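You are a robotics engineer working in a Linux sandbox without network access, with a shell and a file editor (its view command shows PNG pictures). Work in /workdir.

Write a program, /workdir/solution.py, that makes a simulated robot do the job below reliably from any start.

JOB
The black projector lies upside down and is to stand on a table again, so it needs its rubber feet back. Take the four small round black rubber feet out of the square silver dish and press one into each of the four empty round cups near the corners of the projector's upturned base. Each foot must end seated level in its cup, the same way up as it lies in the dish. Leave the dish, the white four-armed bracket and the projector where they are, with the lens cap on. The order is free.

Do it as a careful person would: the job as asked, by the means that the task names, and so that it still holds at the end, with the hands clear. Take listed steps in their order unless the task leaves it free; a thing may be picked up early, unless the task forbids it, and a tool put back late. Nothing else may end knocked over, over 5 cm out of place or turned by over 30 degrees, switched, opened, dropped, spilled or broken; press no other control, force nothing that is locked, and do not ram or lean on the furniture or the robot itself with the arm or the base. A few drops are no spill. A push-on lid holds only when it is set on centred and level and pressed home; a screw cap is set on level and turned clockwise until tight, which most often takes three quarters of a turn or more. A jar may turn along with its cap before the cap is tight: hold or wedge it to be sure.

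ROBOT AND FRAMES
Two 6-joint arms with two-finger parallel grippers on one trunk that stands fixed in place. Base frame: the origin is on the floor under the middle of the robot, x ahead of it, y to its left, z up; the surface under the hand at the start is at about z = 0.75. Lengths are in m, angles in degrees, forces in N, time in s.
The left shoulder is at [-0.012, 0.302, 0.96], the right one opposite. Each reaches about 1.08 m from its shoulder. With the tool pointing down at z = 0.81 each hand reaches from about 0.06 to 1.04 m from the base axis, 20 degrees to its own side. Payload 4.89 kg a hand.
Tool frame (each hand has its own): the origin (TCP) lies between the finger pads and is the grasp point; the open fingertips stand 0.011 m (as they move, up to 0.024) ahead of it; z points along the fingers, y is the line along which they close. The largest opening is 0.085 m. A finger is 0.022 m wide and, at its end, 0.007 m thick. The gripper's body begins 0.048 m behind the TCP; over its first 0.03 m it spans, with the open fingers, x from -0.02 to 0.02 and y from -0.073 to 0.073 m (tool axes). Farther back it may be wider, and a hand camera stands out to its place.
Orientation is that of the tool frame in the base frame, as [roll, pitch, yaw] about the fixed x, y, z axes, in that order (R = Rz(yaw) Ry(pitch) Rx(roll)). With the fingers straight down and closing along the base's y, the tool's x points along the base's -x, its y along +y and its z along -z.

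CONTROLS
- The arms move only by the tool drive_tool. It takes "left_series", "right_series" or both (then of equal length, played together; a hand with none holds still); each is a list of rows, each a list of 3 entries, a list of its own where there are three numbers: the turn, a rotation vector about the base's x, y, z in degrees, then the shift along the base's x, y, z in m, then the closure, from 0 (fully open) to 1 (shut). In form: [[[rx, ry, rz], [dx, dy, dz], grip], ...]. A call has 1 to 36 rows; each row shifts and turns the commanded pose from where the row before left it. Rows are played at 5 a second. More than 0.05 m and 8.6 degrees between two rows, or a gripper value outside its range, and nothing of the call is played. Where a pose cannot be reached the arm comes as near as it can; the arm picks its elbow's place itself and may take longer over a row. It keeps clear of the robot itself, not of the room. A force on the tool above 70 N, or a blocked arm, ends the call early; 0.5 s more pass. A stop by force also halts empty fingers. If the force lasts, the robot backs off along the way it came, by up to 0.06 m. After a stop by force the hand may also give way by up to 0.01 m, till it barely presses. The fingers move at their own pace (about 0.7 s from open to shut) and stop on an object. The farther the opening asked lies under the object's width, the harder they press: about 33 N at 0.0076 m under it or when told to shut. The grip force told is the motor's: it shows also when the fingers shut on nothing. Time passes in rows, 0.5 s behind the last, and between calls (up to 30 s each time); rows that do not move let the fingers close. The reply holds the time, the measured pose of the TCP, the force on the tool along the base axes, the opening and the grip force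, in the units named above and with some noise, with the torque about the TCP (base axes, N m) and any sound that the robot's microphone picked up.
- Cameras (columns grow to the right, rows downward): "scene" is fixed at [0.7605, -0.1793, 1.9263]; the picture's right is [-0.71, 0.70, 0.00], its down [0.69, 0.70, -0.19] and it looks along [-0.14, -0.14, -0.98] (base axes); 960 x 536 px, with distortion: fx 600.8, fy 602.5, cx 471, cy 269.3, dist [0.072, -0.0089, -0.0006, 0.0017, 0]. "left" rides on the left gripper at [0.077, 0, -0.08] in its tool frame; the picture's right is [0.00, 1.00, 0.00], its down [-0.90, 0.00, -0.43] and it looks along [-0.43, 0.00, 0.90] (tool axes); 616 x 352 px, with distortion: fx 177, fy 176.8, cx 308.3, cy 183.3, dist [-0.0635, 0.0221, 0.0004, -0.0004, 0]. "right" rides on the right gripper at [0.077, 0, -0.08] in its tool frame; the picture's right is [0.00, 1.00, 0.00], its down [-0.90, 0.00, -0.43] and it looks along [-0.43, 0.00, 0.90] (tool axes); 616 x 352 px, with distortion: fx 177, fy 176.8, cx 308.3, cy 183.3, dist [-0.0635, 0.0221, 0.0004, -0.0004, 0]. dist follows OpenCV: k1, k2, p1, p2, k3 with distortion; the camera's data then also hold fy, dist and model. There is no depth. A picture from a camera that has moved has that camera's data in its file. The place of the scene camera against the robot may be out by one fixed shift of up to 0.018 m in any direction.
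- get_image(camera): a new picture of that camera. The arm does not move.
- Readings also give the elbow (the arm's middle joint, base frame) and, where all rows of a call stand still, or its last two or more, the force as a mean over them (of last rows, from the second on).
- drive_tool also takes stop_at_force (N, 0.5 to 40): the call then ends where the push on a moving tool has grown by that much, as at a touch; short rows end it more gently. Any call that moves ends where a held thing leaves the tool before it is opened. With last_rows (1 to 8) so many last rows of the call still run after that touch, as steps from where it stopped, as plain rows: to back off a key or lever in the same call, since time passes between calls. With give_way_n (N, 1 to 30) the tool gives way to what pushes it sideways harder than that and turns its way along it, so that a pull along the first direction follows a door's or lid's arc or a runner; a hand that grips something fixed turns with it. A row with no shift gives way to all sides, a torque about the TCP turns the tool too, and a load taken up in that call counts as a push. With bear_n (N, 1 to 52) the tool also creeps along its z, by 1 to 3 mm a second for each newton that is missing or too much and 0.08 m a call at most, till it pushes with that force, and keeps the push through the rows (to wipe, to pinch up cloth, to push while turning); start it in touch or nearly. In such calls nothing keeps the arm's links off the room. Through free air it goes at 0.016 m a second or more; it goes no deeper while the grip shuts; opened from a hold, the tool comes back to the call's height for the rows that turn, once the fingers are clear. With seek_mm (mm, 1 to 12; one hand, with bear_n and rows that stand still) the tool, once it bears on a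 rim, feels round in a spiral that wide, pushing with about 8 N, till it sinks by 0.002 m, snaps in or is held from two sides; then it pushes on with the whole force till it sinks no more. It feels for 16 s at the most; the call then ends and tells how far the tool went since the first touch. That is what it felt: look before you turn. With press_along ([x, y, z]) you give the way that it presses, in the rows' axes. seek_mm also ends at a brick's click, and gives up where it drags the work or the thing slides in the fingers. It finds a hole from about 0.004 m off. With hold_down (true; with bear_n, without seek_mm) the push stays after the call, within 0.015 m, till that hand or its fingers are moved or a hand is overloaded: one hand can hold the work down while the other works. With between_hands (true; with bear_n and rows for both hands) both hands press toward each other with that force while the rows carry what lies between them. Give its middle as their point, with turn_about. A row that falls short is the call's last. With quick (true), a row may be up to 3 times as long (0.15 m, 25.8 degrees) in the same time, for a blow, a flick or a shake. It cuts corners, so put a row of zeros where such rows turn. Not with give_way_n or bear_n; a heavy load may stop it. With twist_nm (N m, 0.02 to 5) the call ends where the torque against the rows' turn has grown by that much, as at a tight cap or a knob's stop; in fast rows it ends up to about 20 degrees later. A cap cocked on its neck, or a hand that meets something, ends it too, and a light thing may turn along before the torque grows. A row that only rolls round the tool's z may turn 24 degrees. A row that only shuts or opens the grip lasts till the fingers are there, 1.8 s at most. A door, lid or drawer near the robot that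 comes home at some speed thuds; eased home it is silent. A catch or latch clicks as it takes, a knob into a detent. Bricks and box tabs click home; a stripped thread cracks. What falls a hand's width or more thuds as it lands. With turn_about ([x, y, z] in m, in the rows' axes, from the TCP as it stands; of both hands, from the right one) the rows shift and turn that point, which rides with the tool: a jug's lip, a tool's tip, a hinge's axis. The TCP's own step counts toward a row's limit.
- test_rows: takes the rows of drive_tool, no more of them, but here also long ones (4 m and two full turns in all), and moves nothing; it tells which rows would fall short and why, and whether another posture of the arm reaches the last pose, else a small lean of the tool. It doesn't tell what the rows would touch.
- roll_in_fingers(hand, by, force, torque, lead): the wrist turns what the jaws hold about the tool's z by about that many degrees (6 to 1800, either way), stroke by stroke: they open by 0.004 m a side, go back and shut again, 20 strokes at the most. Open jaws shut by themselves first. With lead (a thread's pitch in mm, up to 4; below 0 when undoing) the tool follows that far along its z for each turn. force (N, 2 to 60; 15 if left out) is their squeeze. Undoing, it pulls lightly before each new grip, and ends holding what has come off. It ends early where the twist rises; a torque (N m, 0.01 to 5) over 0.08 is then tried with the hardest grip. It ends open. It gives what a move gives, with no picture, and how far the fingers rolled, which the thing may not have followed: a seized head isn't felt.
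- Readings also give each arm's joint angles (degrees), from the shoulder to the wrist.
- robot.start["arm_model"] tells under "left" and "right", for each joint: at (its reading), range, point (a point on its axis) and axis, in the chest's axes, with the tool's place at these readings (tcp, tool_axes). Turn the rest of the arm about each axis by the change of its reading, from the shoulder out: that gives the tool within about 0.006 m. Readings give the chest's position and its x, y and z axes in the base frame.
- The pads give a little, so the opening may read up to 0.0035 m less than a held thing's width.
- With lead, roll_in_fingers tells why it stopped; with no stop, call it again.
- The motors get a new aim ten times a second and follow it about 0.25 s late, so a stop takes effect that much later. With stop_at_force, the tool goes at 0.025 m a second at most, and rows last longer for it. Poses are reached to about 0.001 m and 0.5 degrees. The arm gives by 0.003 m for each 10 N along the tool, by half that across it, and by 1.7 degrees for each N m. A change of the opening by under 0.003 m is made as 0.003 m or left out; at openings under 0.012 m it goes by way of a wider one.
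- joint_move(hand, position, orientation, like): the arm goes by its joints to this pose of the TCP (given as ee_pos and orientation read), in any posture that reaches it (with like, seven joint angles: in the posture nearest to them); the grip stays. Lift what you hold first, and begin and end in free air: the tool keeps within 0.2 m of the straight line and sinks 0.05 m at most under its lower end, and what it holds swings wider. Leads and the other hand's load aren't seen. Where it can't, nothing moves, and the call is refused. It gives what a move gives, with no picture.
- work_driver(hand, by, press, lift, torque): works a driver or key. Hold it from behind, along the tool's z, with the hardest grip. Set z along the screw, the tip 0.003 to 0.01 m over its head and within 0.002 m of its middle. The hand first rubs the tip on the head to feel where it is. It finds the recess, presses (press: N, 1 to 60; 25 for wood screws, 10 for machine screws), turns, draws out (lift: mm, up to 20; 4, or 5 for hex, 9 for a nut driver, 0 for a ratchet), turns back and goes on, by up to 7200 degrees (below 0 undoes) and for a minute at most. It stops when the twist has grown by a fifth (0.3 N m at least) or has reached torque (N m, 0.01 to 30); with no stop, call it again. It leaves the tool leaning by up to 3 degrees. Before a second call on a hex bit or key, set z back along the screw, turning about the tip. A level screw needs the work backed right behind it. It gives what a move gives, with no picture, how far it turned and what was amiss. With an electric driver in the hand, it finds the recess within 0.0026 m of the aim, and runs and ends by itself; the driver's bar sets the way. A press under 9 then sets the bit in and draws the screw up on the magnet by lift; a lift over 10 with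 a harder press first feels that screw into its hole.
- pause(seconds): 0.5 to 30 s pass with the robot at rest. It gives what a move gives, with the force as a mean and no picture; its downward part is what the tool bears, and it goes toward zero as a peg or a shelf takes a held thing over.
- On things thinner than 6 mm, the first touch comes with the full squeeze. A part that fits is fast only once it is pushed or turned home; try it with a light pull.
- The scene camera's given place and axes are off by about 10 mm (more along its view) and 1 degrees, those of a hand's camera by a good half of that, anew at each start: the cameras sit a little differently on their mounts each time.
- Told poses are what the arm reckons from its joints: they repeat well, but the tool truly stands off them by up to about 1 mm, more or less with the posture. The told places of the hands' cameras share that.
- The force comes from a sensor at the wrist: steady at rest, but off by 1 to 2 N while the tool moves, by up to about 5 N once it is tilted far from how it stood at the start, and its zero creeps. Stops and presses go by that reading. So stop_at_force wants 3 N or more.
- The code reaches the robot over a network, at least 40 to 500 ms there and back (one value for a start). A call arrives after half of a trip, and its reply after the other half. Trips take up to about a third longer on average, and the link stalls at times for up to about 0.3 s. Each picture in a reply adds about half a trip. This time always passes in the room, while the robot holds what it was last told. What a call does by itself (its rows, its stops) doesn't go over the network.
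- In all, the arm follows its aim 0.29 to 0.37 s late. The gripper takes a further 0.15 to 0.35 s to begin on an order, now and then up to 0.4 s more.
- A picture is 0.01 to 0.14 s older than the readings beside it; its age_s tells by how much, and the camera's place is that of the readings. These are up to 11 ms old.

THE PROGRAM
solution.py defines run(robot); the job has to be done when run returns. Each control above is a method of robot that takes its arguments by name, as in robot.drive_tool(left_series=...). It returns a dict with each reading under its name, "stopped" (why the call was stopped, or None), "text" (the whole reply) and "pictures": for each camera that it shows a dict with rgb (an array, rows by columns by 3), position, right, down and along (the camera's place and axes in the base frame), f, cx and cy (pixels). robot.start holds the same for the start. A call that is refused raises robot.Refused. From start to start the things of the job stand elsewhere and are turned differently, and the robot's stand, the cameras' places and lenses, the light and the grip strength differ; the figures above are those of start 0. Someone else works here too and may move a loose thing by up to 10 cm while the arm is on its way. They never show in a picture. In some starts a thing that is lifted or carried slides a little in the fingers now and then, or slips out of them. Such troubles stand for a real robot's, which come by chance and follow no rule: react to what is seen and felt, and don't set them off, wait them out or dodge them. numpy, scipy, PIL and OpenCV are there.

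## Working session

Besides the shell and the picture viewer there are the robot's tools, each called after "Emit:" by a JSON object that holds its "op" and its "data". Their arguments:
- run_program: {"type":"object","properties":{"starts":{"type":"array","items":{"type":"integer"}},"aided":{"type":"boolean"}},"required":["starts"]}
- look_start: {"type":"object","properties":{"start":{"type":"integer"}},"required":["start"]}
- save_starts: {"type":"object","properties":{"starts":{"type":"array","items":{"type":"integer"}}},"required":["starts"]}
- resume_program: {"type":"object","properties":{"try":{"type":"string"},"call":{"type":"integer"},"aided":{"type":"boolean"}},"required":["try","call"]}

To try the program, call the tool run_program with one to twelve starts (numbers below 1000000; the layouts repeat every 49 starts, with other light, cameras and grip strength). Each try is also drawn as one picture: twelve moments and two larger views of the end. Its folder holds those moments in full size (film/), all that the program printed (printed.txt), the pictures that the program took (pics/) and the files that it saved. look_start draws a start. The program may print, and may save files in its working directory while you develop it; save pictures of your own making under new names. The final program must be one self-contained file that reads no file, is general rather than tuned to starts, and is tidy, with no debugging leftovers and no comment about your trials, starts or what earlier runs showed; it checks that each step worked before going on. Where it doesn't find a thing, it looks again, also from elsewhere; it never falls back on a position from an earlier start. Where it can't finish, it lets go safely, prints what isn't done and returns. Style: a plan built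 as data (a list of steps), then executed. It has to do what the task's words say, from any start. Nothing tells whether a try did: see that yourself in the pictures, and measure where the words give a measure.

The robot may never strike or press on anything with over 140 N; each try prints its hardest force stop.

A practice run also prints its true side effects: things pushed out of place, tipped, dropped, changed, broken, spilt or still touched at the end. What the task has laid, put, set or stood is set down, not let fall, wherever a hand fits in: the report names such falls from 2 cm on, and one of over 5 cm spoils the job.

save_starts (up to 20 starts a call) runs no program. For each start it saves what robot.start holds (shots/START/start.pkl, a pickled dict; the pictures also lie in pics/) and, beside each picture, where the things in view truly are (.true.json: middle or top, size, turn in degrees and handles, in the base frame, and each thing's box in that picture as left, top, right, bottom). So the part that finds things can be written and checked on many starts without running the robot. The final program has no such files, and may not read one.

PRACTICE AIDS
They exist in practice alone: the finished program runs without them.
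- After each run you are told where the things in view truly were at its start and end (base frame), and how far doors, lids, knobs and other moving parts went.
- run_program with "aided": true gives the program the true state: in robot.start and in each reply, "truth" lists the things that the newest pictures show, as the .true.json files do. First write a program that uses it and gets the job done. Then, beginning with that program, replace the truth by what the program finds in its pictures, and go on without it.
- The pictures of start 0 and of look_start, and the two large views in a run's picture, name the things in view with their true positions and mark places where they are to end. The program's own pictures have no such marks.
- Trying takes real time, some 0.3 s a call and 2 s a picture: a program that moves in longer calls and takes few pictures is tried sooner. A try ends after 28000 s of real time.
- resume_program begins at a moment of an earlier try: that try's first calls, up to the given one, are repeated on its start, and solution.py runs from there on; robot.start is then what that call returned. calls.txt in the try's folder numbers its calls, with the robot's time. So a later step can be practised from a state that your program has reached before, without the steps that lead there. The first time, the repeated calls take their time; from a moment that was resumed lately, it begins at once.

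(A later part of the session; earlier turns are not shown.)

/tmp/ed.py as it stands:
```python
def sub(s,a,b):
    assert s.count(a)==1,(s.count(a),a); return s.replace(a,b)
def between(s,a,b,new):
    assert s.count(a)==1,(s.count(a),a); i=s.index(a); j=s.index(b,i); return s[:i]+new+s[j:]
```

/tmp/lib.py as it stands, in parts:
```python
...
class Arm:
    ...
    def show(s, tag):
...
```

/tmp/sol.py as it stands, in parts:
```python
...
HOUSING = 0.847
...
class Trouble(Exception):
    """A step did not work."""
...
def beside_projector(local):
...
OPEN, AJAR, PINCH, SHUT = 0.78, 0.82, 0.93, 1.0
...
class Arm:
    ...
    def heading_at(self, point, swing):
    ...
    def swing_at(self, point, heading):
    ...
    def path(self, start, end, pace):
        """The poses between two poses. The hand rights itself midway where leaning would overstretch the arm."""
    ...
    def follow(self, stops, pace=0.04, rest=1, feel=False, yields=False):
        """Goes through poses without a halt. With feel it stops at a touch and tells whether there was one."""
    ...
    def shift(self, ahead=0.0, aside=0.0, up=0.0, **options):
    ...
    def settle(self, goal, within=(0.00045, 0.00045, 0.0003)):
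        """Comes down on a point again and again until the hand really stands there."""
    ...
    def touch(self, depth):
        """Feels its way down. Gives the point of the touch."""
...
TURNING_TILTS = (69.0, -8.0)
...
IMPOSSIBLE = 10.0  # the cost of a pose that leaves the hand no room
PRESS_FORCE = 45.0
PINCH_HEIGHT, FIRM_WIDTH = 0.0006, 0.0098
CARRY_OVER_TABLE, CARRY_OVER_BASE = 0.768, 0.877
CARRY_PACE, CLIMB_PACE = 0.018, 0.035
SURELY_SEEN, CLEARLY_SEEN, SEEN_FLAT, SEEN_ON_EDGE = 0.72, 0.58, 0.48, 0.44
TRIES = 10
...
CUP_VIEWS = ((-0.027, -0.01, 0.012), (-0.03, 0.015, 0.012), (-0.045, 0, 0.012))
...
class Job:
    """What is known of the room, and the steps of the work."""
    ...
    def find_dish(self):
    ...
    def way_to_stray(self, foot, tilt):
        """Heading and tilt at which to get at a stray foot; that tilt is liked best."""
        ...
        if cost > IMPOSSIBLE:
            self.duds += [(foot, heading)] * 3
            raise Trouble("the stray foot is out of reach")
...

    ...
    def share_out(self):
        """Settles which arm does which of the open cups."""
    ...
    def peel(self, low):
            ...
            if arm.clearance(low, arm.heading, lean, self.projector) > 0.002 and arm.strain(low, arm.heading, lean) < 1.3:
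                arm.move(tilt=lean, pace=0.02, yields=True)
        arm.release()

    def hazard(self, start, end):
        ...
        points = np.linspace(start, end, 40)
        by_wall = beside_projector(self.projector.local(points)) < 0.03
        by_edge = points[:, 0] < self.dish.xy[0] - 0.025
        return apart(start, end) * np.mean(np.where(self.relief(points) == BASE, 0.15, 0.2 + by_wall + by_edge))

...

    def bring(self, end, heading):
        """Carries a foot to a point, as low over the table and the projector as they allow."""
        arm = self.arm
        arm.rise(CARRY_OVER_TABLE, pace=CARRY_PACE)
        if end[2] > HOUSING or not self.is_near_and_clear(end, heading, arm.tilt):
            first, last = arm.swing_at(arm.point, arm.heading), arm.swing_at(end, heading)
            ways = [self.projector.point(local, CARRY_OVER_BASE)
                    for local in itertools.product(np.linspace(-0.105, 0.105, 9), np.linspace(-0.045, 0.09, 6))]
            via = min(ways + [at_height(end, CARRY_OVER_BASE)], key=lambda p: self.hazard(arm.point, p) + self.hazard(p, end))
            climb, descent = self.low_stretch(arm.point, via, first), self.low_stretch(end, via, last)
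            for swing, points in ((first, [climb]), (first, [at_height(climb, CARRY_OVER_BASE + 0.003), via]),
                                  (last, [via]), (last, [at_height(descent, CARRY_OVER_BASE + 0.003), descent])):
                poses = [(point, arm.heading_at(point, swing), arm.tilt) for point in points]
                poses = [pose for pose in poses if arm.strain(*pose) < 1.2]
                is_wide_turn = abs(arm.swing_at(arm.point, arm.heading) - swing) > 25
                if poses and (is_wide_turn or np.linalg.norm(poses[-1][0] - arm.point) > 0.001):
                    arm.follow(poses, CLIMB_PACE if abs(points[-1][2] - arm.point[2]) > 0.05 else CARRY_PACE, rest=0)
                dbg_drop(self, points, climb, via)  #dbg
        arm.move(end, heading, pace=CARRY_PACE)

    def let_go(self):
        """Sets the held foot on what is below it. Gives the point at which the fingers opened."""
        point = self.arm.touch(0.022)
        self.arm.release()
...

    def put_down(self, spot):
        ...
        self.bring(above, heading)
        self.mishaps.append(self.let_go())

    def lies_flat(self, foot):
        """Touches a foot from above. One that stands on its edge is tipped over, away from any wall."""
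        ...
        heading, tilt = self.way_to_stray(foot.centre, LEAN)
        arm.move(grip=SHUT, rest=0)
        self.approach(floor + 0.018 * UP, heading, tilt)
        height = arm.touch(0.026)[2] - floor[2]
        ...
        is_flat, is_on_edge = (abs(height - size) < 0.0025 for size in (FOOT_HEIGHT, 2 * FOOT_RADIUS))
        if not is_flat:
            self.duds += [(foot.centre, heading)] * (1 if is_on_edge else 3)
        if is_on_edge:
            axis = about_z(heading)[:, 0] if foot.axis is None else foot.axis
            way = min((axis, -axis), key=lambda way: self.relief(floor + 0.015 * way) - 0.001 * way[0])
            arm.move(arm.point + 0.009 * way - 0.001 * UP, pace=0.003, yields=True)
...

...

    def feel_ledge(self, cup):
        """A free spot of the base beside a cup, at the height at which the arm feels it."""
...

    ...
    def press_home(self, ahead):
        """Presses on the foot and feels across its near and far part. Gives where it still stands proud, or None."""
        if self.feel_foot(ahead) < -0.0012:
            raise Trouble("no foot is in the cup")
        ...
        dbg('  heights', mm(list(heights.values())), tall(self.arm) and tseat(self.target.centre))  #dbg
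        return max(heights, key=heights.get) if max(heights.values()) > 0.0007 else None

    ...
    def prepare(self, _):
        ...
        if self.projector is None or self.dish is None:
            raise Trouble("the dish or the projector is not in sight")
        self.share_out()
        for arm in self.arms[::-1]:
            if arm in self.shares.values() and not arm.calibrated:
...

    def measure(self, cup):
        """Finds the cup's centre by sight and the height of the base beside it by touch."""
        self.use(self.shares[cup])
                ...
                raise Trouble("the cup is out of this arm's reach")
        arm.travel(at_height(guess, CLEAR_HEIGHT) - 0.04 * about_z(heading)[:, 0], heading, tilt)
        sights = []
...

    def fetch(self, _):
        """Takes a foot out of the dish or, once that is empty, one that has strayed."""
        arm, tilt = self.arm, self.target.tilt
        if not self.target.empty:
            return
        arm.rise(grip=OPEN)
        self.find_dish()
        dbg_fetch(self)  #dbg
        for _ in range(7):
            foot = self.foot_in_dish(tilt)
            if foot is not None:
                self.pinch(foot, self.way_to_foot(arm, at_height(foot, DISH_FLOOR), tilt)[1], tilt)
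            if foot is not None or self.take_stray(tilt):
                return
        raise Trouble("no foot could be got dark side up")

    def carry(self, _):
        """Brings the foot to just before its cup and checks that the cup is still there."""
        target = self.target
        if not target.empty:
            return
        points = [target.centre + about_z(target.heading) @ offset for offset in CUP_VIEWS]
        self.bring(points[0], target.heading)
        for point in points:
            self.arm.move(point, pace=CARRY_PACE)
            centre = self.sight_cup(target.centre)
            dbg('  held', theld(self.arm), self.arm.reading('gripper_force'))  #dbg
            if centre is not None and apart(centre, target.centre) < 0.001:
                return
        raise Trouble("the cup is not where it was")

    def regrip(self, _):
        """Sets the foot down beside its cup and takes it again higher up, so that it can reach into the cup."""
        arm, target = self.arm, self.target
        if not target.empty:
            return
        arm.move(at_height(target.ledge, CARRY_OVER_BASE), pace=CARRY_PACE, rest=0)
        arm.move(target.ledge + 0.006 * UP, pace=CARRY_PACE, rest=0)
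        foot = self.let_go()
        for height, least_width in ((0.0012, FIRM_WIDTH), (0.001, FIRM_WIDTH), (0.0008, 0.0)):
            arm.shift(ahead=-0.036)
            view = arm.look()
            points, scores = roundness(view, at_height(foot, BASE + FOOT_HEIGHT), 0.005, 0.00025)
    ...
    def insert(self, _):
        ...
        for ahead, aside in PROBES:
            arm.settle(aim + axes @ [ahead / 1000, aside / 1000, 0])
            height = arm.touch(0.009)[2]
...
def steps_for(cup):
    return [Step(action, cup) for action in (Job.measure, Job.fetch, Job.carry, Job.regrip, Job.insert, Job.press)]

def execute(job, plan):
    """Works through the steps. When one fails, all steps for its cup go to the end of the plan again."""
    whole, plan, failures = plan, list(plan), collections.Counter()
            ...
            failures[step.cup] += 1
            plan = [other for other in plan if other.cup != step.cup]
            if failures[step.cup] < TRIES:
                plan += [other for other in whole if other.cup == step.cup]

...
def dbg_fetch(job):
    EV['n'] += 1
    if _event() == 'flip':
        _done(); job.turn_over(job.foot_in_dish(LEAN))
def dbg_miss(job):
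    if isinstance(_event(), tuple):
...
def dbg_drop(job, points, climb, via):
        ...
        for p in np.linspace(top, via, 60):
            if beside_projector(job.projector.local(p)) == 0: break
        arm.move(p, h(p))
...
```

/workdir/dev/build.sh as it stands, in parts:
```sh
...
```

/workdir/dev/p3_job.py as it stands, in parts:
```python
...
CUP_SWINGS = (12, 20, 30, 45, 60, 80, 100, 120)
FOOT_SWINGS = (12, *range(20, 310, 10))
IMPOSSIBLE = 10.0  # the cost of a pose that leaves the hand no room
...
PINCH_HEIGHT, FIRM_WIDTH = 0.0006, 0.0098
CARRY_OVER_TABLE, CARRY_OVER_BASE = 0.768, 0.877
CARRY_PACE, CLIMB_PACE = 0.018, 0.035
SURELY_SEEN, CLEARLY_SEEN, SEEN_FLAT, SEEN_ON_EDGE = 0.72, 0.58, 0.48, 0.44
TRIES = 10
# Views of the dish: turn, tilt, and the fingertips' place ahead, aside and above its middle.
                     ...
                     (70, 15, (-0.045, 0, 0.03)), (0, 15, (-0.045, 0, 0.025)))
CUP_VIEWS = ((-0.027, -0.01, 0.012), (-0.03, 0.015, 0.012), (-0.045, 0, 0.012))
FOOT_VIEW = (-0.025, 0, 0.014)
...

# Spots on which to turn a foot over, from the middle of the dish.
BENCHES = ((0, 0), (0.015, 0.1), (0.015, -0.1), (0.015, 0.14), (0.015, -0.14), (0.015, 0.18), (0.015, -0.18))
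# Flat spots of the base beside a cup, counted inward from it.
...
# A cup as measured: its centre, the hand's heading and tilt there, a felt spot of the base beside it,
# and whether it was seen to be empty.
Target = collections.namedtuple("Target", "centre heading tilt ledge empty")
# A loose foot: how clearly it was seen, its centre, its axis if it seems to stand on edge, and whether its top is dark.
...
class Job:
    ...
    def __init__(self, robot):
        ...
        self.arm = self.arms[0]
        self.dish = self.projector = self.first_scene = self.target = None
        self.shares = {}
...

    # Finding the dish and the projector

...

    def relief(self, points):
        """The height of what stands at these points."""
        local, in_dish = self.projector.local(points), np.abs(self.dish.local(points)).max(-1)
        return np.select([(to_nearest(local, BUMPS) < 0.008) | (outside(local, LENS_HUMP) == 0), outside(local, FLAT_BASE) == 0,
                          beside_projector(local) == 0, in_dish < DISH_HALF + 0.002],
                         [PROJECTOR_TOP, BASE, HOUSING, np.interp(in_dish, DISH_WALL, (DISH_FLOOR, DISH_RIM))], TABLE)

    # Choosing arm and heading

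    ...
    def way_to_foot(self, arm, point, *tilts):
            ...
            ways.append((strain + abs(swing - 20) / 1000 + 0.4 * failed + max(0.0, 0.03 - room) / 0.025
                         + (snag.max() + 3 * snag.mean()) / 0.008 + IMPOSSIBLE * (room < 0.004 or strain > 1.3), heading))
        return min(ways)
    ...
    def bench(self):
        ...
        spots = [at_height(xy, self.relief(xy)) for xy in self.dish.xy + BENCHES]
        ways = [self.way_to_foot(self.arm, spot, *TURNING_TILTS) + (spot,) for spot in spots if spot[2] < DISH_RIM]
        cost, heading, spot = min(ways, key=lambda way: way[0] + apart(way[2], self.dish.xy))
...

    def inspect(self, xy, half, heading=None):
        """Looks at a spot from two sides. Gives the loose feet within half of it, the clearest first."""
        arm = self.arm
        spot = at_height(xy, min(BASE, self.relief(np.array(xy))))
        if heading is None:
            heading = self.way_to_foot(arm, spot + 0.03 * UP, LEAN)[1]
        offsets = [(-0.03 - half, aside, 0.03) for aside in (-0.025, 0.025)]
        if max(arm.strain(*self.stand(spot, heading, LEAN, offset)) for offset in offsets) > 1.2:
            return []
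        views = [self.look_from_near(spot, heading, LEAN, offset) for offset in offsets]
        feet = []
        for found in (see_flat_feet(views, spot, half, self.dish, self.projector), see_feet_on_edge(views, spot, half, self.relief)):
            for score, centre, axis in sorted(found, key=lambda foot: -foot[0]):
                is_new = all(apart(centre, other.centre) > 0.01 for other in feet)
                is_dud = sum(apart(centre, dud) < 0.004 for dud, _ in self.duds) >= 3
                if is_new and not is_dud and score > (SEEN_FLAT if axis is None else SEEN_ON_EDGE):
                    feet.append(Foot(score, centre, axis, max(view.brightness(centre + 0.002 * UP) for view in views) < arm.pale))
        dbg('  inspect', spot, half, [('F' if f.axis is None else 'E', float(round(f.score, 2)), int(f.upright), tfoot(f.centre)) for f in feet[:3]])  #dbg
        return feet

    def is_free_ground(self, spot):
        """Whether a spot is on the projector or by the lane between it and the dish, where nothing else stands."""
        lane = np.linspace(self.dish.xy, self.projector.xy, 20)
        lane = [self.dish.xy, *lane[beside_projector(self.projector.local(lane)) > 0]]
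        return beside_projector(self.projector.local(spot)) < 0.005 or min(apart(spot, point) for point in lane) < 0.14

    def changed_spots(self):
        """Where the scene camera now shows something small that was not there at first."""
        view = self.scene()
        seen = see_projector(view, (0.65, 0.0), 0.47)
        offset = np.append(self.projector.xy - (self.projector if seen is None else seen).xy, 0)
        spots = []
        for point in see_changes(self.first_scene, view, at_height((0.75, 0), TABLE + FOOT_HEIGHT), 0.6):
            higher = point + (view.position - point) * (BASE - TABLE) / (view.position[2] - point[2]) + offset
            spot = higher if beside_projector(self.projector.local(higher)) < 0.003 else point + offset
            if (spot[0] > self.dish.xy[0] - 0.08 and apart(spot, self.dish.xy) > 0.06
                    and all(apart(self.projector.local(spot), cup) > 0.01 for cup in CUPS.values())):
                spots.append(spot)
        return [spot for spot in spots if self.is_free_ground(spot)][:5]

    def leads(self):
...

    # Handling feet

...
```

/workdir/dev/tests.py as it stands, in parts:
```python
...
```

```bash
cd /workdir/dev; cat > /tmp/e.py <<'E'
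from ed import *
s=open('/workdir/dev/p3_job.py').read()
s=sub(s,"range(20, 310, 10)","range(20, 290, 10)")
s=sub(s,"CARRY_OVER_TABLE, CARRY_OVER_BASE = 0.768, 0.877","OVER_TABLE, OVER_BASE, OVER_CUPS = 0.768, 0.8665, 0.877")
s=s.replace("CARRY_OVER_TABLE","OVER_TABLE").replace("CARRY_OVER_BASE","OVER_CUPS")
s=sub(s,"SURELY_SEEN, CLEARLY_SEEN, SEEN_FLAT, SEEN_ON_EDGE = 0.72, 0.58, 0.48, 0.44\nTRIES = 10","SURELY_SEEN, CLEARLY_SEEN, BARELY_SEEN = 0.72, 0.58, 0.45\nTRIES = 12")
s=sub(s,"CUP_VIEWS = ((-0.027, -0.01, 0.012), (-0.03, 0.015, 0.012), (-0.045, 0, 0.012))","CUP_VIEWS = ((-0.045, 0, 0.012), (-0.03, 0.015, 0.012), (-0.027, -0.01, 0.012))")
s=sub(s,"\n# Spots on which to turn","""# Spots over which the projector's top is viewed, from its middle: away from the arm's base, and aside.
SURVEY = ((0.09, 0.0), (-0.06, 0.08), (-0.06, -0.08))

# Spots on which to turn""")
s=sub(s,"# and whether it was seen to be empty.\nTarget = collections.namedtuple(\"Target\", \"centre heading tilt ledge empty\")",
 "# and whether it is empty.\nTarget = collections.namedtuple(\"Target\", \"centre heading tilt ledge empty\")")
s=between(s,"        self.dish = self.projector = self.first_scene","    # Finding the dish",'''        self.dish = self.projector = self.target = self.table_front = self.first_scene = None
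        self.shares = {}  # the arm for each cup
        self.surveys = {}  # for each arm, poses with views of the projector while no foot lay on it
        self.mishaps = []  # where the fingers were when a step failed
        self.duds = []  # where a try at a foot came to nothing, and its heading
        self.seated, self.astray, self.vain_searches = set(), False, 0

''')
s=between(s,"    def relief(","    # Choosing arm",'''    def relief(self, points):
        """The height of what stands at these points."""
        in_dish = np.abs(self.dish.local(points)).max(-1)
        return np.select([beside(self.projector, points) == 0, in_dish < DISH_HALF + 0.002, points[..., 0] > self.table_front],
                         [projector_height(self.projector.local(points)),
                          np.interp(in_dish, DISH_WALL, (DISH_FLOOR, DISH_RIM)), TABLE], 0.0)

''')
s=sub(s,"(snag.max() + 3 * snag.mean()) / 0.008","(snag.max() + 3 * snag.mean()) / 0.005")
s=sub(s,"if spot[2] < DISH_RIM]","if TABLE <= spot[2] < DISH_RIM]")
s=between(s,"    def inspect(","    # Handling feet",'''    def inspect(self, xy, half, heading=None):
        """Looks at a spot from two sides. Gives the loose feet within half of it, the clearest first."""
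        arm = self.arm
        spot = at_height(xy, floor_under(self.relief(xy)))
        if heading is None:
            heading = self.way_to_foot(arm, spot + 0.03 * UP, LEAN)[1]
        offsets = [(-0.03 - half, aside, 0.03) for aside in (-0.025, 0.025)]
        if max(arm.strain(*self.stand(spot, heading, LEAN, offset)) for offset in offsets) > 1.2:
            return []
        try:
            views = [self.look_from_near(spot, heading, LEAN, offset) for offset in offsets]
        except Trouble:
            self.recover()
            return []
        floors = {TABLE, DISH_FLOOR} if half > 0.02 or spot[2] < DISH_RIM else {spot[2]}
        feet = []
        for found in (see_flat_feet(views, spot, half, self.relief), see_feet_on_edge(views, spot, half, self.relief, floors)):
            for score, centre, axis in sorted(found, key=lambda foot: -foot[0]):
                is_new = all(apart(centre, other.centre) > 0.01 for other in feet)
                is_sticker = to_nearest(self.projector.local(centre), ROUND_STICKERS) < 0.004
                if is_new and not is_sticker and score > BARELY_SEEN:
                    upright = max(view.brightness(centre + 0.002 * UP) for view in views) < arm.pale
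                    feet.append(Foot(score, centre, axis, upright))
        dbg('  inspect', spot, half, [('F' if f.axis is None else 'E', float(round(f.score, 2)), int(f.upright), tfoot(f.centre)) for f in feet[:3]], tfoot(spot))  #dbg
        return feet

    def is_free_ground(self, spot):
        """Whether a spot is on the projector or by the lane between it and the dish, where nothing else stands."""
        lane = np.linspace(self.dish.xy, self.projector.xy, 20)
        lane = [self.dish.xy, *lane[beside(self.projector, lane) > 0]]
        return self.relief(spot) > 0 and (beside(self.projector, spot) < 0.005 or to_nearest(spot[:2], lane) < 0.14)

    def survey(self):
        """Takes views of the projector's top, against which a stray foot will show."""
        arm, axes = self.arm, about_z(self.arm.bearing(self.projector.xy))[:2, :2]
        self.surveys[arm] = []
        for offset in SURVEY:
            view = self.look_over(self.projector.xy + axes @ offset, 0.13, CLEAR_HEIGHT)
            self.surveys[arm].append((arm.pose, view))

    def changed_spots(self, pairs, half, cell, offset=0.0):
        """Where something small has come to lie between the two views of some pairs, the plainest first."""
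        heights = np.arange(PROJECTOR_TOP, TABLE - 0.001, -0.001)
        cups = [self.projector.point(local, CUP_RIM) for local in CUPS.values()]
        changes = []
        for before, after in pairs:
            for strength, point in see_changes(before, after, self.projector.point((0, 0), BASE), half, cell):
                ray = point + offset + np.outer((heights - BASE) / (after.position[2] - BASE), after.position - point)
                spot = ray[np.argmax((heights < self.relief(ray) + 0.003) | (heights < TABLE + 0.003))]
                if self.is_free_ground(spot) and apart(spot, self.dish.xy) > 0.06 and min(apart(spot, c) for c in cups) > 0.01:
                    changes.append((strength, spot))
        while changes:
            groups = [[other for other in changes if apart(spot, other[1]) < 0.008] for _, spot in changes]
            strengths, spots = zip(*max(groups, key=lambda group: sum(strength for strength, _ in group)))
            spot = np.average(spots, 0, strengths)
            changes = [other for other in changes if apart(spot, other[1]) > 0.012]
            dbg('  change', np.round(strengths, 2), mm(self.projector.local(spot)).round(), tfoot(spot))  #dbg
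            yield spot

    def suspects(self):
        """Spots that look different now: first to the hand camera, then to the scene camera."""
        arm, pairs = self.arm, []
        arm.rise()
        arm.move(grip=SHUT)
        for pose, before in self.surveys.get(arm, ()):
            arm.travel(*pose)
            pairs.append((before, arm.look()))
        yield from itertools.islice(self.changed_spots(pairs, 0.25, 0.001), 3)
        view = self.scene()
        seen = see_projector(view, (0.65, 0.0), 0.47)
        offset = np.append(self.projector.xy - (self.projector if seen is None else seen).xy, 0)
        yield from itertools.islice(self.changed_spots([(self.first_scene, view)], 0.5, 0.0015, offset), 4)

    def leads(self):
        """Spots to search for a stray foot, and how far round each: the likeliest first."""
        for index, point in reversed(list(enumerate(self.mishaps))):
            if all(apart(point, later) > 0.025 for later in self.mishaps[index + 1:]):
                yield point, 0.06
        yield self.dish.xy, 0.06
        for local in itertools.product((-0.1, 0.0, 0.1), (-0.07, 0.06)):
            yield self.projector.point(local, BASE), 0.07
        grid = [self.dish.xy + step for step in itertools.product(np.arange(0, 0.35, 0.1), np.arange(-0.3, 0.35, 0.1))]
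        for point in sorted(grid, key=lambda point: apart(point, self.projector.xy)):
            if self.relief(point) == TABLE:
                yield point, 0.06

''' + '''SEARCH
''')
open('/workdir/dev/p3_job.py','w').write(s)
E
echo
```

```text
(no output)
```

```bash
cd /workdir/dev; cat > /tmp/e2.py <<'E'
exec(open('/tmp/e.py').read().replace("open('/workdir/dev/p3_job.py','w').write(s)",""))
s=between(s,"    def suspects(","    # Handling feet",'''    def leads(self):
        """Spots to search for a stray foot, the likeliest first: how far round each, and how clear a find must be."""
        arm, pairs = self.arm, []
        yield from ((point, 0.06, SURELY_SEEN) for point in self.mishaps[-1:])
        arm.rise()
        arm.move(grip=SHUT)
        for pose, before in self.surveys.get(arm, ()):
            arm.travel(*pose)
            pairs.append((before, arm.look()))
        for point in itertools.islice(self.changed_spots(pairs, 0.25, 0.001), 3):
            yield point, CLOSE, BARELY_SEEN
        for index, point in reversed(list(enumerate(self.mishaps[:-1]))):
            if all(apart(point, later) > 0.025 for later in self.mishaps[index + 1:]):
                yield point, 0.06, CLEARLY_SEEN
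        yield self.dish.xy, 0.06, CLEARLY_SEEN
        view = self.scene()
        seen = see_projector(view, (0.65, 0.0), 0.47)
        offset = np.append(self.projector.xy - (self.projector if seen is None else seen).xy, 0)
        for point in itertools.islice(self.changed_spots([(self.first_scene, view)], 0.5, 0.0015, offset), 4):
            yield point, 0.03, CLEARLY_SEEN
        for local in itertools.product((-0.1, 0.0, 0.1), (-0.07, 0.06)):
            yield self.projector.point(local, BASE), 0.07, CLEARLY_SEEN
        grid = [self.dish.xy + step for step in itertools.product(np.arange(0, 0.35, 0.1), np.arange(-0.3, 0.35, 0.1))]
        for point in sorted(grid, key=lambda point: apart(point, self.projector.xy)):
            if self.relief(point) == TABLE:
                yield point, 0.06, CLEARLY_SEEN

    def search(self):
        """Finds a foot that has strayed. A doubtful find counts only when there is no clear one anywhere."""
        examined, feet = [], []
        for spot, half, enough in self.leads() if self.vain_searches < 2 else ():
            for foot in self.inspect(spot, half)[:2] if self.is_free_ground(spot) else ():
                if half > CLOSE:
                    if any(apart(foot.centre, other) < 0.005 for other in examined):
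                        continue
                    examined.append(foot.centre)
                    foot = next(iter(self.inspect(foot.centre, CLOSE)), foot if foot.score > SURELY_SEEN else None)
                if foot is not None:
                    if foot.score > enough:
                        return foot
                    feet.append(foot)
        if not feet:
            self.vain_searches += 1
            raise Trouble("no loose foot is in sight")
        return max(feet, key=lambda foot: foot.score)

''')
s=sub(s,"TRIES = 12","CLOSE = 0.01  # how far round a spot a close look goes\nTRIES, TRIES_AT_A_SPOT = 12, 6")
s=sub(s,'''                if is_new and not is_sticker and score > BARELY_SEEN:''','''                is_dud = sum(apart(centre, dud) < 0.004 for dud, _ in self.duds) >= TRIES_AT_A_SPOT
                if is_new and score > BARELY_SEEN and not (is_sticker or is_dud):''')
s=sub(s,"if half > 0.02 or spot[2] < DISH_RIM else","if half > CLOSE or spot[2] < DISH_RIM else")
s=sub(s,"self.duds += [(foot, heading)] * 3","self.duds += [(foot, heading)] * TRIES_AT_A_SPOT")
s=sub(s,"arm.move(tilt=lean, pace=0.02, yields=True)","arm.move(tilt=lean, pace=0.013, yields=True)")
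s=sub(s,"by_wall = beside_projector(self.projector.local(points)) < 0.03","by_wall = beside(self.projector, points) < 0.03")
s=sub(s,"by_edge = points[:, 0] < self.dish.xy[0] - 0.025","by_edge = points[:, 0] < self.table_front + 0.035")
s=between(s,"    def bring(","    def let_go(",'''    def bring(self, end, heading):
        """Carries a foot to a point, as low over the table and the projector as they allow."""
        arm = self.arm
        arm.rise(OVER_TABLE, pace=CARRY_PACE)
        if end[2] > HOUSING or not self.is_near_and_clear(end, heading, arm.tilt):
            first, last = arm.swing_at(arm.point, arm.heading), arm.swing_at(end, heading)
            ways = [self.projector.point(local, OVER_CUPS)
                    for local in itertools.product(np.linspace(-0.085, 0.085, 7), np.linspace(-0.025, 0.07, 5))]
            via = min(ways, key=lambda point: self.hazard(arm.point, point) + self.hazard(point, end))
            low, climb, descent = at_height(via, OVER_BASE), self.low_stretch(arm.point, via, first), self.low_stretch(end, via, last)
            legs = [(first, [climb]), (first, [at_height(climb, OVER_CUPS + 0.003), via, low]), (last, [low])]
            if end[2] < HOUSING:
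                legs.append((last, [via, at_height(descent, OVER_CUPS + 0.003), descent]))
            for swing, points in legs:
                poses = [(point, arm.heading_at(point, swing), arm.tilt) for point in points]
                poses = [pose for pose in poses if arm.strain(*pose) < 1.2]
                is_wide_turn = abs(arm.swing_at(arm.point, arm.heading) - swing) > 25
                if poses and (is_wide_turn or np.linalg.norm(poses[-1][0] - arm.point) > 0.001):
                    arm.follow(poses, CLIMB_PACE if abs(points[-1][2] - arm.point[2]) > 0.05 else CARRY_PACE, rest=0)
                dbg_drop(self, points, climb, via)  #dbg
        arm.move(end, heading, pace=CARRY_PACE, rest=0)

''')
s=sub(s,"        self.mishaps.append(self.let_go())\n","        self.mishaps.append(self.let_go())\n        self.astray = False\n")
s=sub(s,'''        arm.move(grip=SHUT, rest=0)
        self.approach(floor + 0.018 * UP, heading, tilt)''','''        self.duds.append((foot.centre, heading))
        arm.move(grip=SHUT, rest=0)
        self.approach(floor + 0.018 * UP, heading, tilt)''')
s=sub(s,'''        if not is_flat:
            self.duds += [(foot.centre, heading)] * (1 if is_on_edge else 3)
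        if is_on_edge:''','''        if is_flat:
            self.duds.pop()
        elif not is_on_edge:
            self.duds += self.duds[-1:] * (TRIES_AT_A_SPOT // 2 - 1)
        else:''')
s=sub(s,"key=lambda way: self.relief(floor + 0.015 * way) - 0.001 * way[0])","key=lambda way: abs(self.relief(floor + 0.015 * way) - floor[2]) - 0.001 * way[0])")
s=between(s,"    def feel_ledge(","        arm = self.arm\n        for spot in self.ledges",'''    def locate_cup(self, guess, heading):
        """The centre of an empty cup from three views of it, or None."""
        sights = []
        for offset in CUP_VIEWS:
            self.arm.move(guess + about_z(heading) @ offset)
            sights.append(self.sight_cup(guess))
        sights = [centre for centre in sights if centre is not None]
        return np.median(sights, 0) if sights else None

    def feel_ledge(self, cup):
        """A free spot of the base beside a cup, at the height at which the arm feels it."""
''')
s=sub(s,'''            raise Trouble("the dish or the projector is not in sight")
''','''            raise Trouble("the dish or the projector is not in sight")
        self.table_front = self.dish.xy[0] - DISH_HALF - 0.02
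''')
s=sub(s,'''        """Finds the cup's centre by sight and the height of the base beside it by touch."""''','''        """Finds the cup, feels the height of the base beside it, and makes sure that it is empty."""''')
s=between(s,"        arm.travel(at_height(guess, CLEAR_HEIGHT)","    def fetch(",'''        if not self.mishaps or arm not in self.surveys:
            self.survey()
        arm.travel(at_height(guess, CLEAR_HEIGHT) - 0.04 * about_z(heading)[:, 0], heading, tilt)
        centre = self.locate_cup(guess, heading)
        is_felt = self.target is not None and apart(self.target.centre, guess) < 0.003
        ledge = self.target.ledge if is_felt else self.feel_ledge(cup)
        self.target = Target(guess if centre is None else centre, heading, tilt, ledge, True)
        if centre is None and self.feel_foot(0.0) > NO_FOOT:
            self.target = self.target._replace(empty=False)
        dbg('  level', mm(self.target.ledge[2] - BASE), 'local', mm(self.projector.local(self.target.centre) - CUPS[cup]))  #dbg

''')
s=sub(s,"if self.feel_foot(ahead) < -0.0012:","if self.feel_foot(ahead) < NO_FOOT:")
s=sub(s,"PRESS_FORCE = 45.0\n","PRESS_FORCE = 45.0\nNO_FOOT, PROUD = -0.0012, 0.0007  # heights felt in a cup, counted from a seated foot's\n")
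s=sub(s,"if max(heights.values()) > 0.0007 else","if max(heights.values()) > PROUD else")
s=between(s,"    def fetch(","        for height, least_width in",'''    def fetch(self, _):
        """Takes up a foot: one that has strayed, or else one from the dish."""
        arm, tilt = self.arm, self.target.tilt
        if not self.target.empty:
            return
        arm.rise(grip=OPEN)
        self.find_dish()
        dbg_fetch(self)  #dbg
        for _ in range(7):
            foot = None if self.astray else self.foot_in_dish(tilt)
            if foot is not None:
                self.pinch(foot, self.way_to_foot(arm, at_height(foot, DISH_FLOOR), tilt)[1], tilt)
            if foot is not None or self.take_stray(tilt):
                self.astray = False
                return
        raise Trouble("no foot could be got dark side up")

    def carry(self, _):
        """Sets the foot down on the base beside its cup."""
        target = self.target
        if target.empty:
            dbg_carry(self)  #dbg
            self.bring(at_height(target.ledge, OVER_BASE), target.heading)
            self.target = target._replace(foot=self.let_go())

    def aim(self, _):
        """Looks at the cup again, in case it has shifted."""
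        target = self.target
        if target.empty:
            self.arm.rise(OVER_CUPS)
            centre = self.locate_cup(target.centre, target.heading)
            if centre is not None:
                self.target = target._replace(centre=centre)

    def regrip(self, _):
        """Takes the foot again, higher up, so that it can reach into the cup."""
        arm, target, foot = self.arm, self.target, self.target.foot
        if not target.empty:
            return
''')
s=sub(s,"            arm.shift(ahead=-0.036)\n","            arm.move(at_height(foot, BASE + 0.0146) - 0.036 * about_z(target.heading)[:, 0])\n")
s=sub(s,'''# and whether it is empty.
Target = collections.namedtuple("Target", "centre heading tilt ledge empty")''','''# whether it is empty, and where its foot has been set down.
Target = collections.namedtuple("Target", "centre heading tilt ledge empty foot", defaults=(True, None))''')
s=sub(s,"heading, tilt, ledge, True)","heading, tilt, ledge)")
s=sub(s,"arm.settle(aim + axes @ [ahead / 1000, aside / 1000, 0])","arm.settle(aim + axes @ [ahead / 1000, aside / 1000, 0], (0.0005, 0.0005, 0.001))")
s=sub(s,'''        arm = self.arm
        for _ in range(3):
            self.mishaps.append(arm.point)''','''        arm, self.astray = self.arm, True
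        for _ in range(3):
            self.mishaps.append(arm.point)''')
s=sub(s,"Job.carry, Job.regrip","Job.carry, Job.aim, Job.regrip")
s=sub(s,'''When one fails, all steps for its cup go to the end of the plan again."""''','''When one fails, its cup is begun again: at once, and every third time after the others."""''')
s=sub(s,'''            plan = [other for other in plan if other.cup != step.cup]
            if failures[step.cup] < TRIES:
                plan += [other for other in whole if other.cup == step.cup]''','''            again = [other for other in whole if other.cup == step.cup and failures[step.cup] < TRIES]
            plan = [other for other in plan if other.cup != step.cup]
            plan = again + plan if failures[step.cup] % 3 else plan + again''')
open('/workdir/dev/p3_job.py','w').write(s)
h=open('/workdir/dev/hook.py').read()
h=sub(h,"beside_projector(job.projector.local(p))","beside(job.projector, p)").replace("CARRY_OVER_BASE","OVER_CUPS")
h=sub(h,"def dbg_miss(job):",'''def dbg_carry(job):
    """('put', local x, y [, 'edge']) sets the held foot on the projector and raises; x,y in mm, or relative to the cup with 'cup'."""
    e, arm = _event(), job.arm
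    if not isinstance(e, dict): return
    _done(); P = job.projector
    loc = np.array(e['at']) / 1000.0
    if e.get('cup'): c = P.local(job.target.centre); loc = c - np.sign(c) * loc
    spot = P.point(loc, 0); spot[2] = job.relief(spot)
    for _ in range(e.get('turn', 0) // 2):
        bench, heading = job.bench(); job.put_down(bench); f = job.inspect(bench, 0.02, heading)[0]; job.turn_over(f.centre, bench, heading)
        f = job.inspect(job.mishaps[-1], 0.02, heading)[0]; job.pinch(f.centre, *job.way_to_stray(f.centre, LEAN))
    if e.get('turn') == 1:
        bench, heading = job.bench(); job.put_down(bench); f = job.inspect(bench, 0.02, heading)[0]; job.pinch(f.centre, heading, TURNING_TILTS[0])
        arm.move(arm.point + 0.004 * UP, tilt=LEAN, pace=0.02)
    tilt = -8 if e.get('turn') == 1 else arm.tilt
    cost, heading = job.way_to_foot(arm, spot, tilt)
    job.bring(P.point((0, 0.02), OVER_BASE + 0.003), arm.heading_at(P.xy, arm.swing_at(spot, heading))); arm.rise(OVER_CUPS + 0.003)
    arm.move(at_height(spot, OVER_CUPS + 0.003), heading, tilt, pace=0.02); arm.move(spot + 0.012 * UP, pace=0.01); job.let_go(); arm.rise()
    arm.shift(ahead=-0.02, aside=0.015)
    dbg('PUT', round(cost, 2), [(mm(P.local(c)).round(), c[2], t) for c, t in tall(arm) if c[2] > 0.8 and c[2] != 0.868])
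    raise Trouble('test')
def dbg_miss(job):''')
h=sub(h,"    EV['n'] += 1\n","    EV['n'] = len(job.seated) + 1\n")
open('/workdir/dev/hook.py','w').write(h)
E
PYTHONPATH=/tmp python3 /tmp/e2.py && ./build.sh dev; head -c 300 keys.py; python3 -m pyflakes /tmp/sol.py 2>&1 | head
```

```text
1530 ../solution.py
KEYS = {0: [0.636, -0.359, -171.0], 1: [0.627, 0.297, -3.0], 2: [0.885, -0.01, -80.0], 3: [0.821, -0.05, -81.0], 4: [0.613, -0.33, -164.0], 5: [0.87, 0.163, -82.0], 6: [0.915, -0.046, -78.0], 7: [0.596, 0.305, 28.0], 8: [0.842, -0.14, -87.0], 9: [0.662, 0.266, 55.0], 10: [0.821, 0.068, -73.0], 11: [
python3.13: No module named pyflakes
```

```bash
cd /workdir/dev; cat > tests_top.py <<'E'
C = lambda x, y, **k: dict(at=(x, y), cup=True, **k)
A = lambda x, y, **k: dict(at=(x, y), **k)
TESTS = {0: {1: A(-32, 38), 2: C(15, 0), 3: A(-60, 130), 4: A(40, -20, turn=1)},
         7: {1: A(-50, 5), 2: A(-80, -110), 3: C(0, 15), 4: A(60, 50, turn=1)},
         4: {1: A(0, 25), 2: A(140, 20), 3: C(11, 11), 4: A(85, 130, turn=2)},
         8: {1: C(6, 14), 2: A(-140, 20), 3: A(10, 50), 4: C(10, 12, turn=2)},
         16: {1: A(70, 20), 2: A(20, 122), 3: A(-20, -115), 4: A(-19, -56, turn=1)},
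         10: {1: A(-70, 60), 2: C(14, 5), 3: A(-100, -100), 4: A(-60, 20, turn=2)}}
LIMIT = 2600
E
cp tests_top.py tests.py; ./build.sh dev; cd ..; python3 - <<'E'
import sys,time; sys.path[:0]=['/workdir/dev']
from t_bench import *
import sol; sol.FOOT_SWINGS=(12,*range(20,290,10))
for n in (0,7,8):
    j=job(n); j.table_front=j.dish.xy[0]-.065; t=time.time(); j.share_out(); print(n,time.time()-t,[a.side for a in j.shares.values()])
    for c,a in j.shares.items():
        j.arm=a; out=[]
        for off in ((15,0),(0,15),(11,11),(-3,14)):
            loc=np.array(CUPS[c])-np.sign(CUPS[c])*np.array(off)/1000; f=j.projector.point(loc,BASE+.0025); LOG.clear()
            t=time.time(); j.way_to_stray(f,40.); out.append(LOG[-1][1][6:])
        print('  ',c,out,round(time.time()-t,2))
E
```

```text
1537 ../solution.py
0 0.28928399085998535 ['right', 'right', 'right', 'right']
   lens side rear ['0.2 190 184 58.0', '0.36 120 116 40.0', '0.35 60 55 40.0', '0.36 120 115 40.0'] 0.06
   lens side front ['3.15 180 193 40.0', '0.23 90 101 58.0', '0.89 260 272 5.0', '0.55 250 261 40.0'] 0.06
   vent side rear ['0.18 20 18 58.0', '0.13 100 100 40.0', '0.13 100 99 5.0', '0.38 100 100 40.0'] 0.06
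   vent side front ['0.22 130 142 5.0', '0.36 270 280 40.0', '0.45 220 231 40.0', '0.22 100 111 58.0'] 0.05
7 0.2888648509979248 ['left', 'left', 'left', 'left']
   lens side rear ['0.39 140 -138 40.0', '0.39 80 -79 40.0', '0.11 110 -109 40.0', '0.4 60 -59 40.0'] 0.06
   lens side front ['3.27 110 -121 40.0', '0.54 240 -249 40.0', '0.77 230 -240 5.0', '0.54 240 -249 40.0'] 0.06
   vent side rear ['0.13 140 -151 58.0', '0.24 200 -214 58.0', '0.16 180 -192 58.0', '0.29 220 -234 58.0'] 0.06
   vent side front ['0.12 120 -144 58.0', '0.43 200 -225 40.0', '0.33 260 -284 40.0', '0.42 190 -215 40.0'] 0.06
8 0.29343080520629883 ['right', 'right', 'right', 'right']
   lens side rear ['0.25 50 62 20.0', '0.07 12 23 58.0', '0.67 80 92 5.0', '0.07 12 23 58.0'] 0.06
   lens side front ['3.27 40 54 40.0', '2.37 12 24 40.0', '2.72 12 25 40.0', '2.23 110 122 40.0'] 0.06
   vent side rear ['0.43 50 74 58.0', '0.84 12 37 58.0', '0.06 12 36 58.0', '1.64 12 37 58.0'] 0.06
   vent side front ['0.35 40 68 58.0', '0.02 12 40 20.0', '0.61 280 308 40.0', '0.01 20 49 20.0'] 0.06
```

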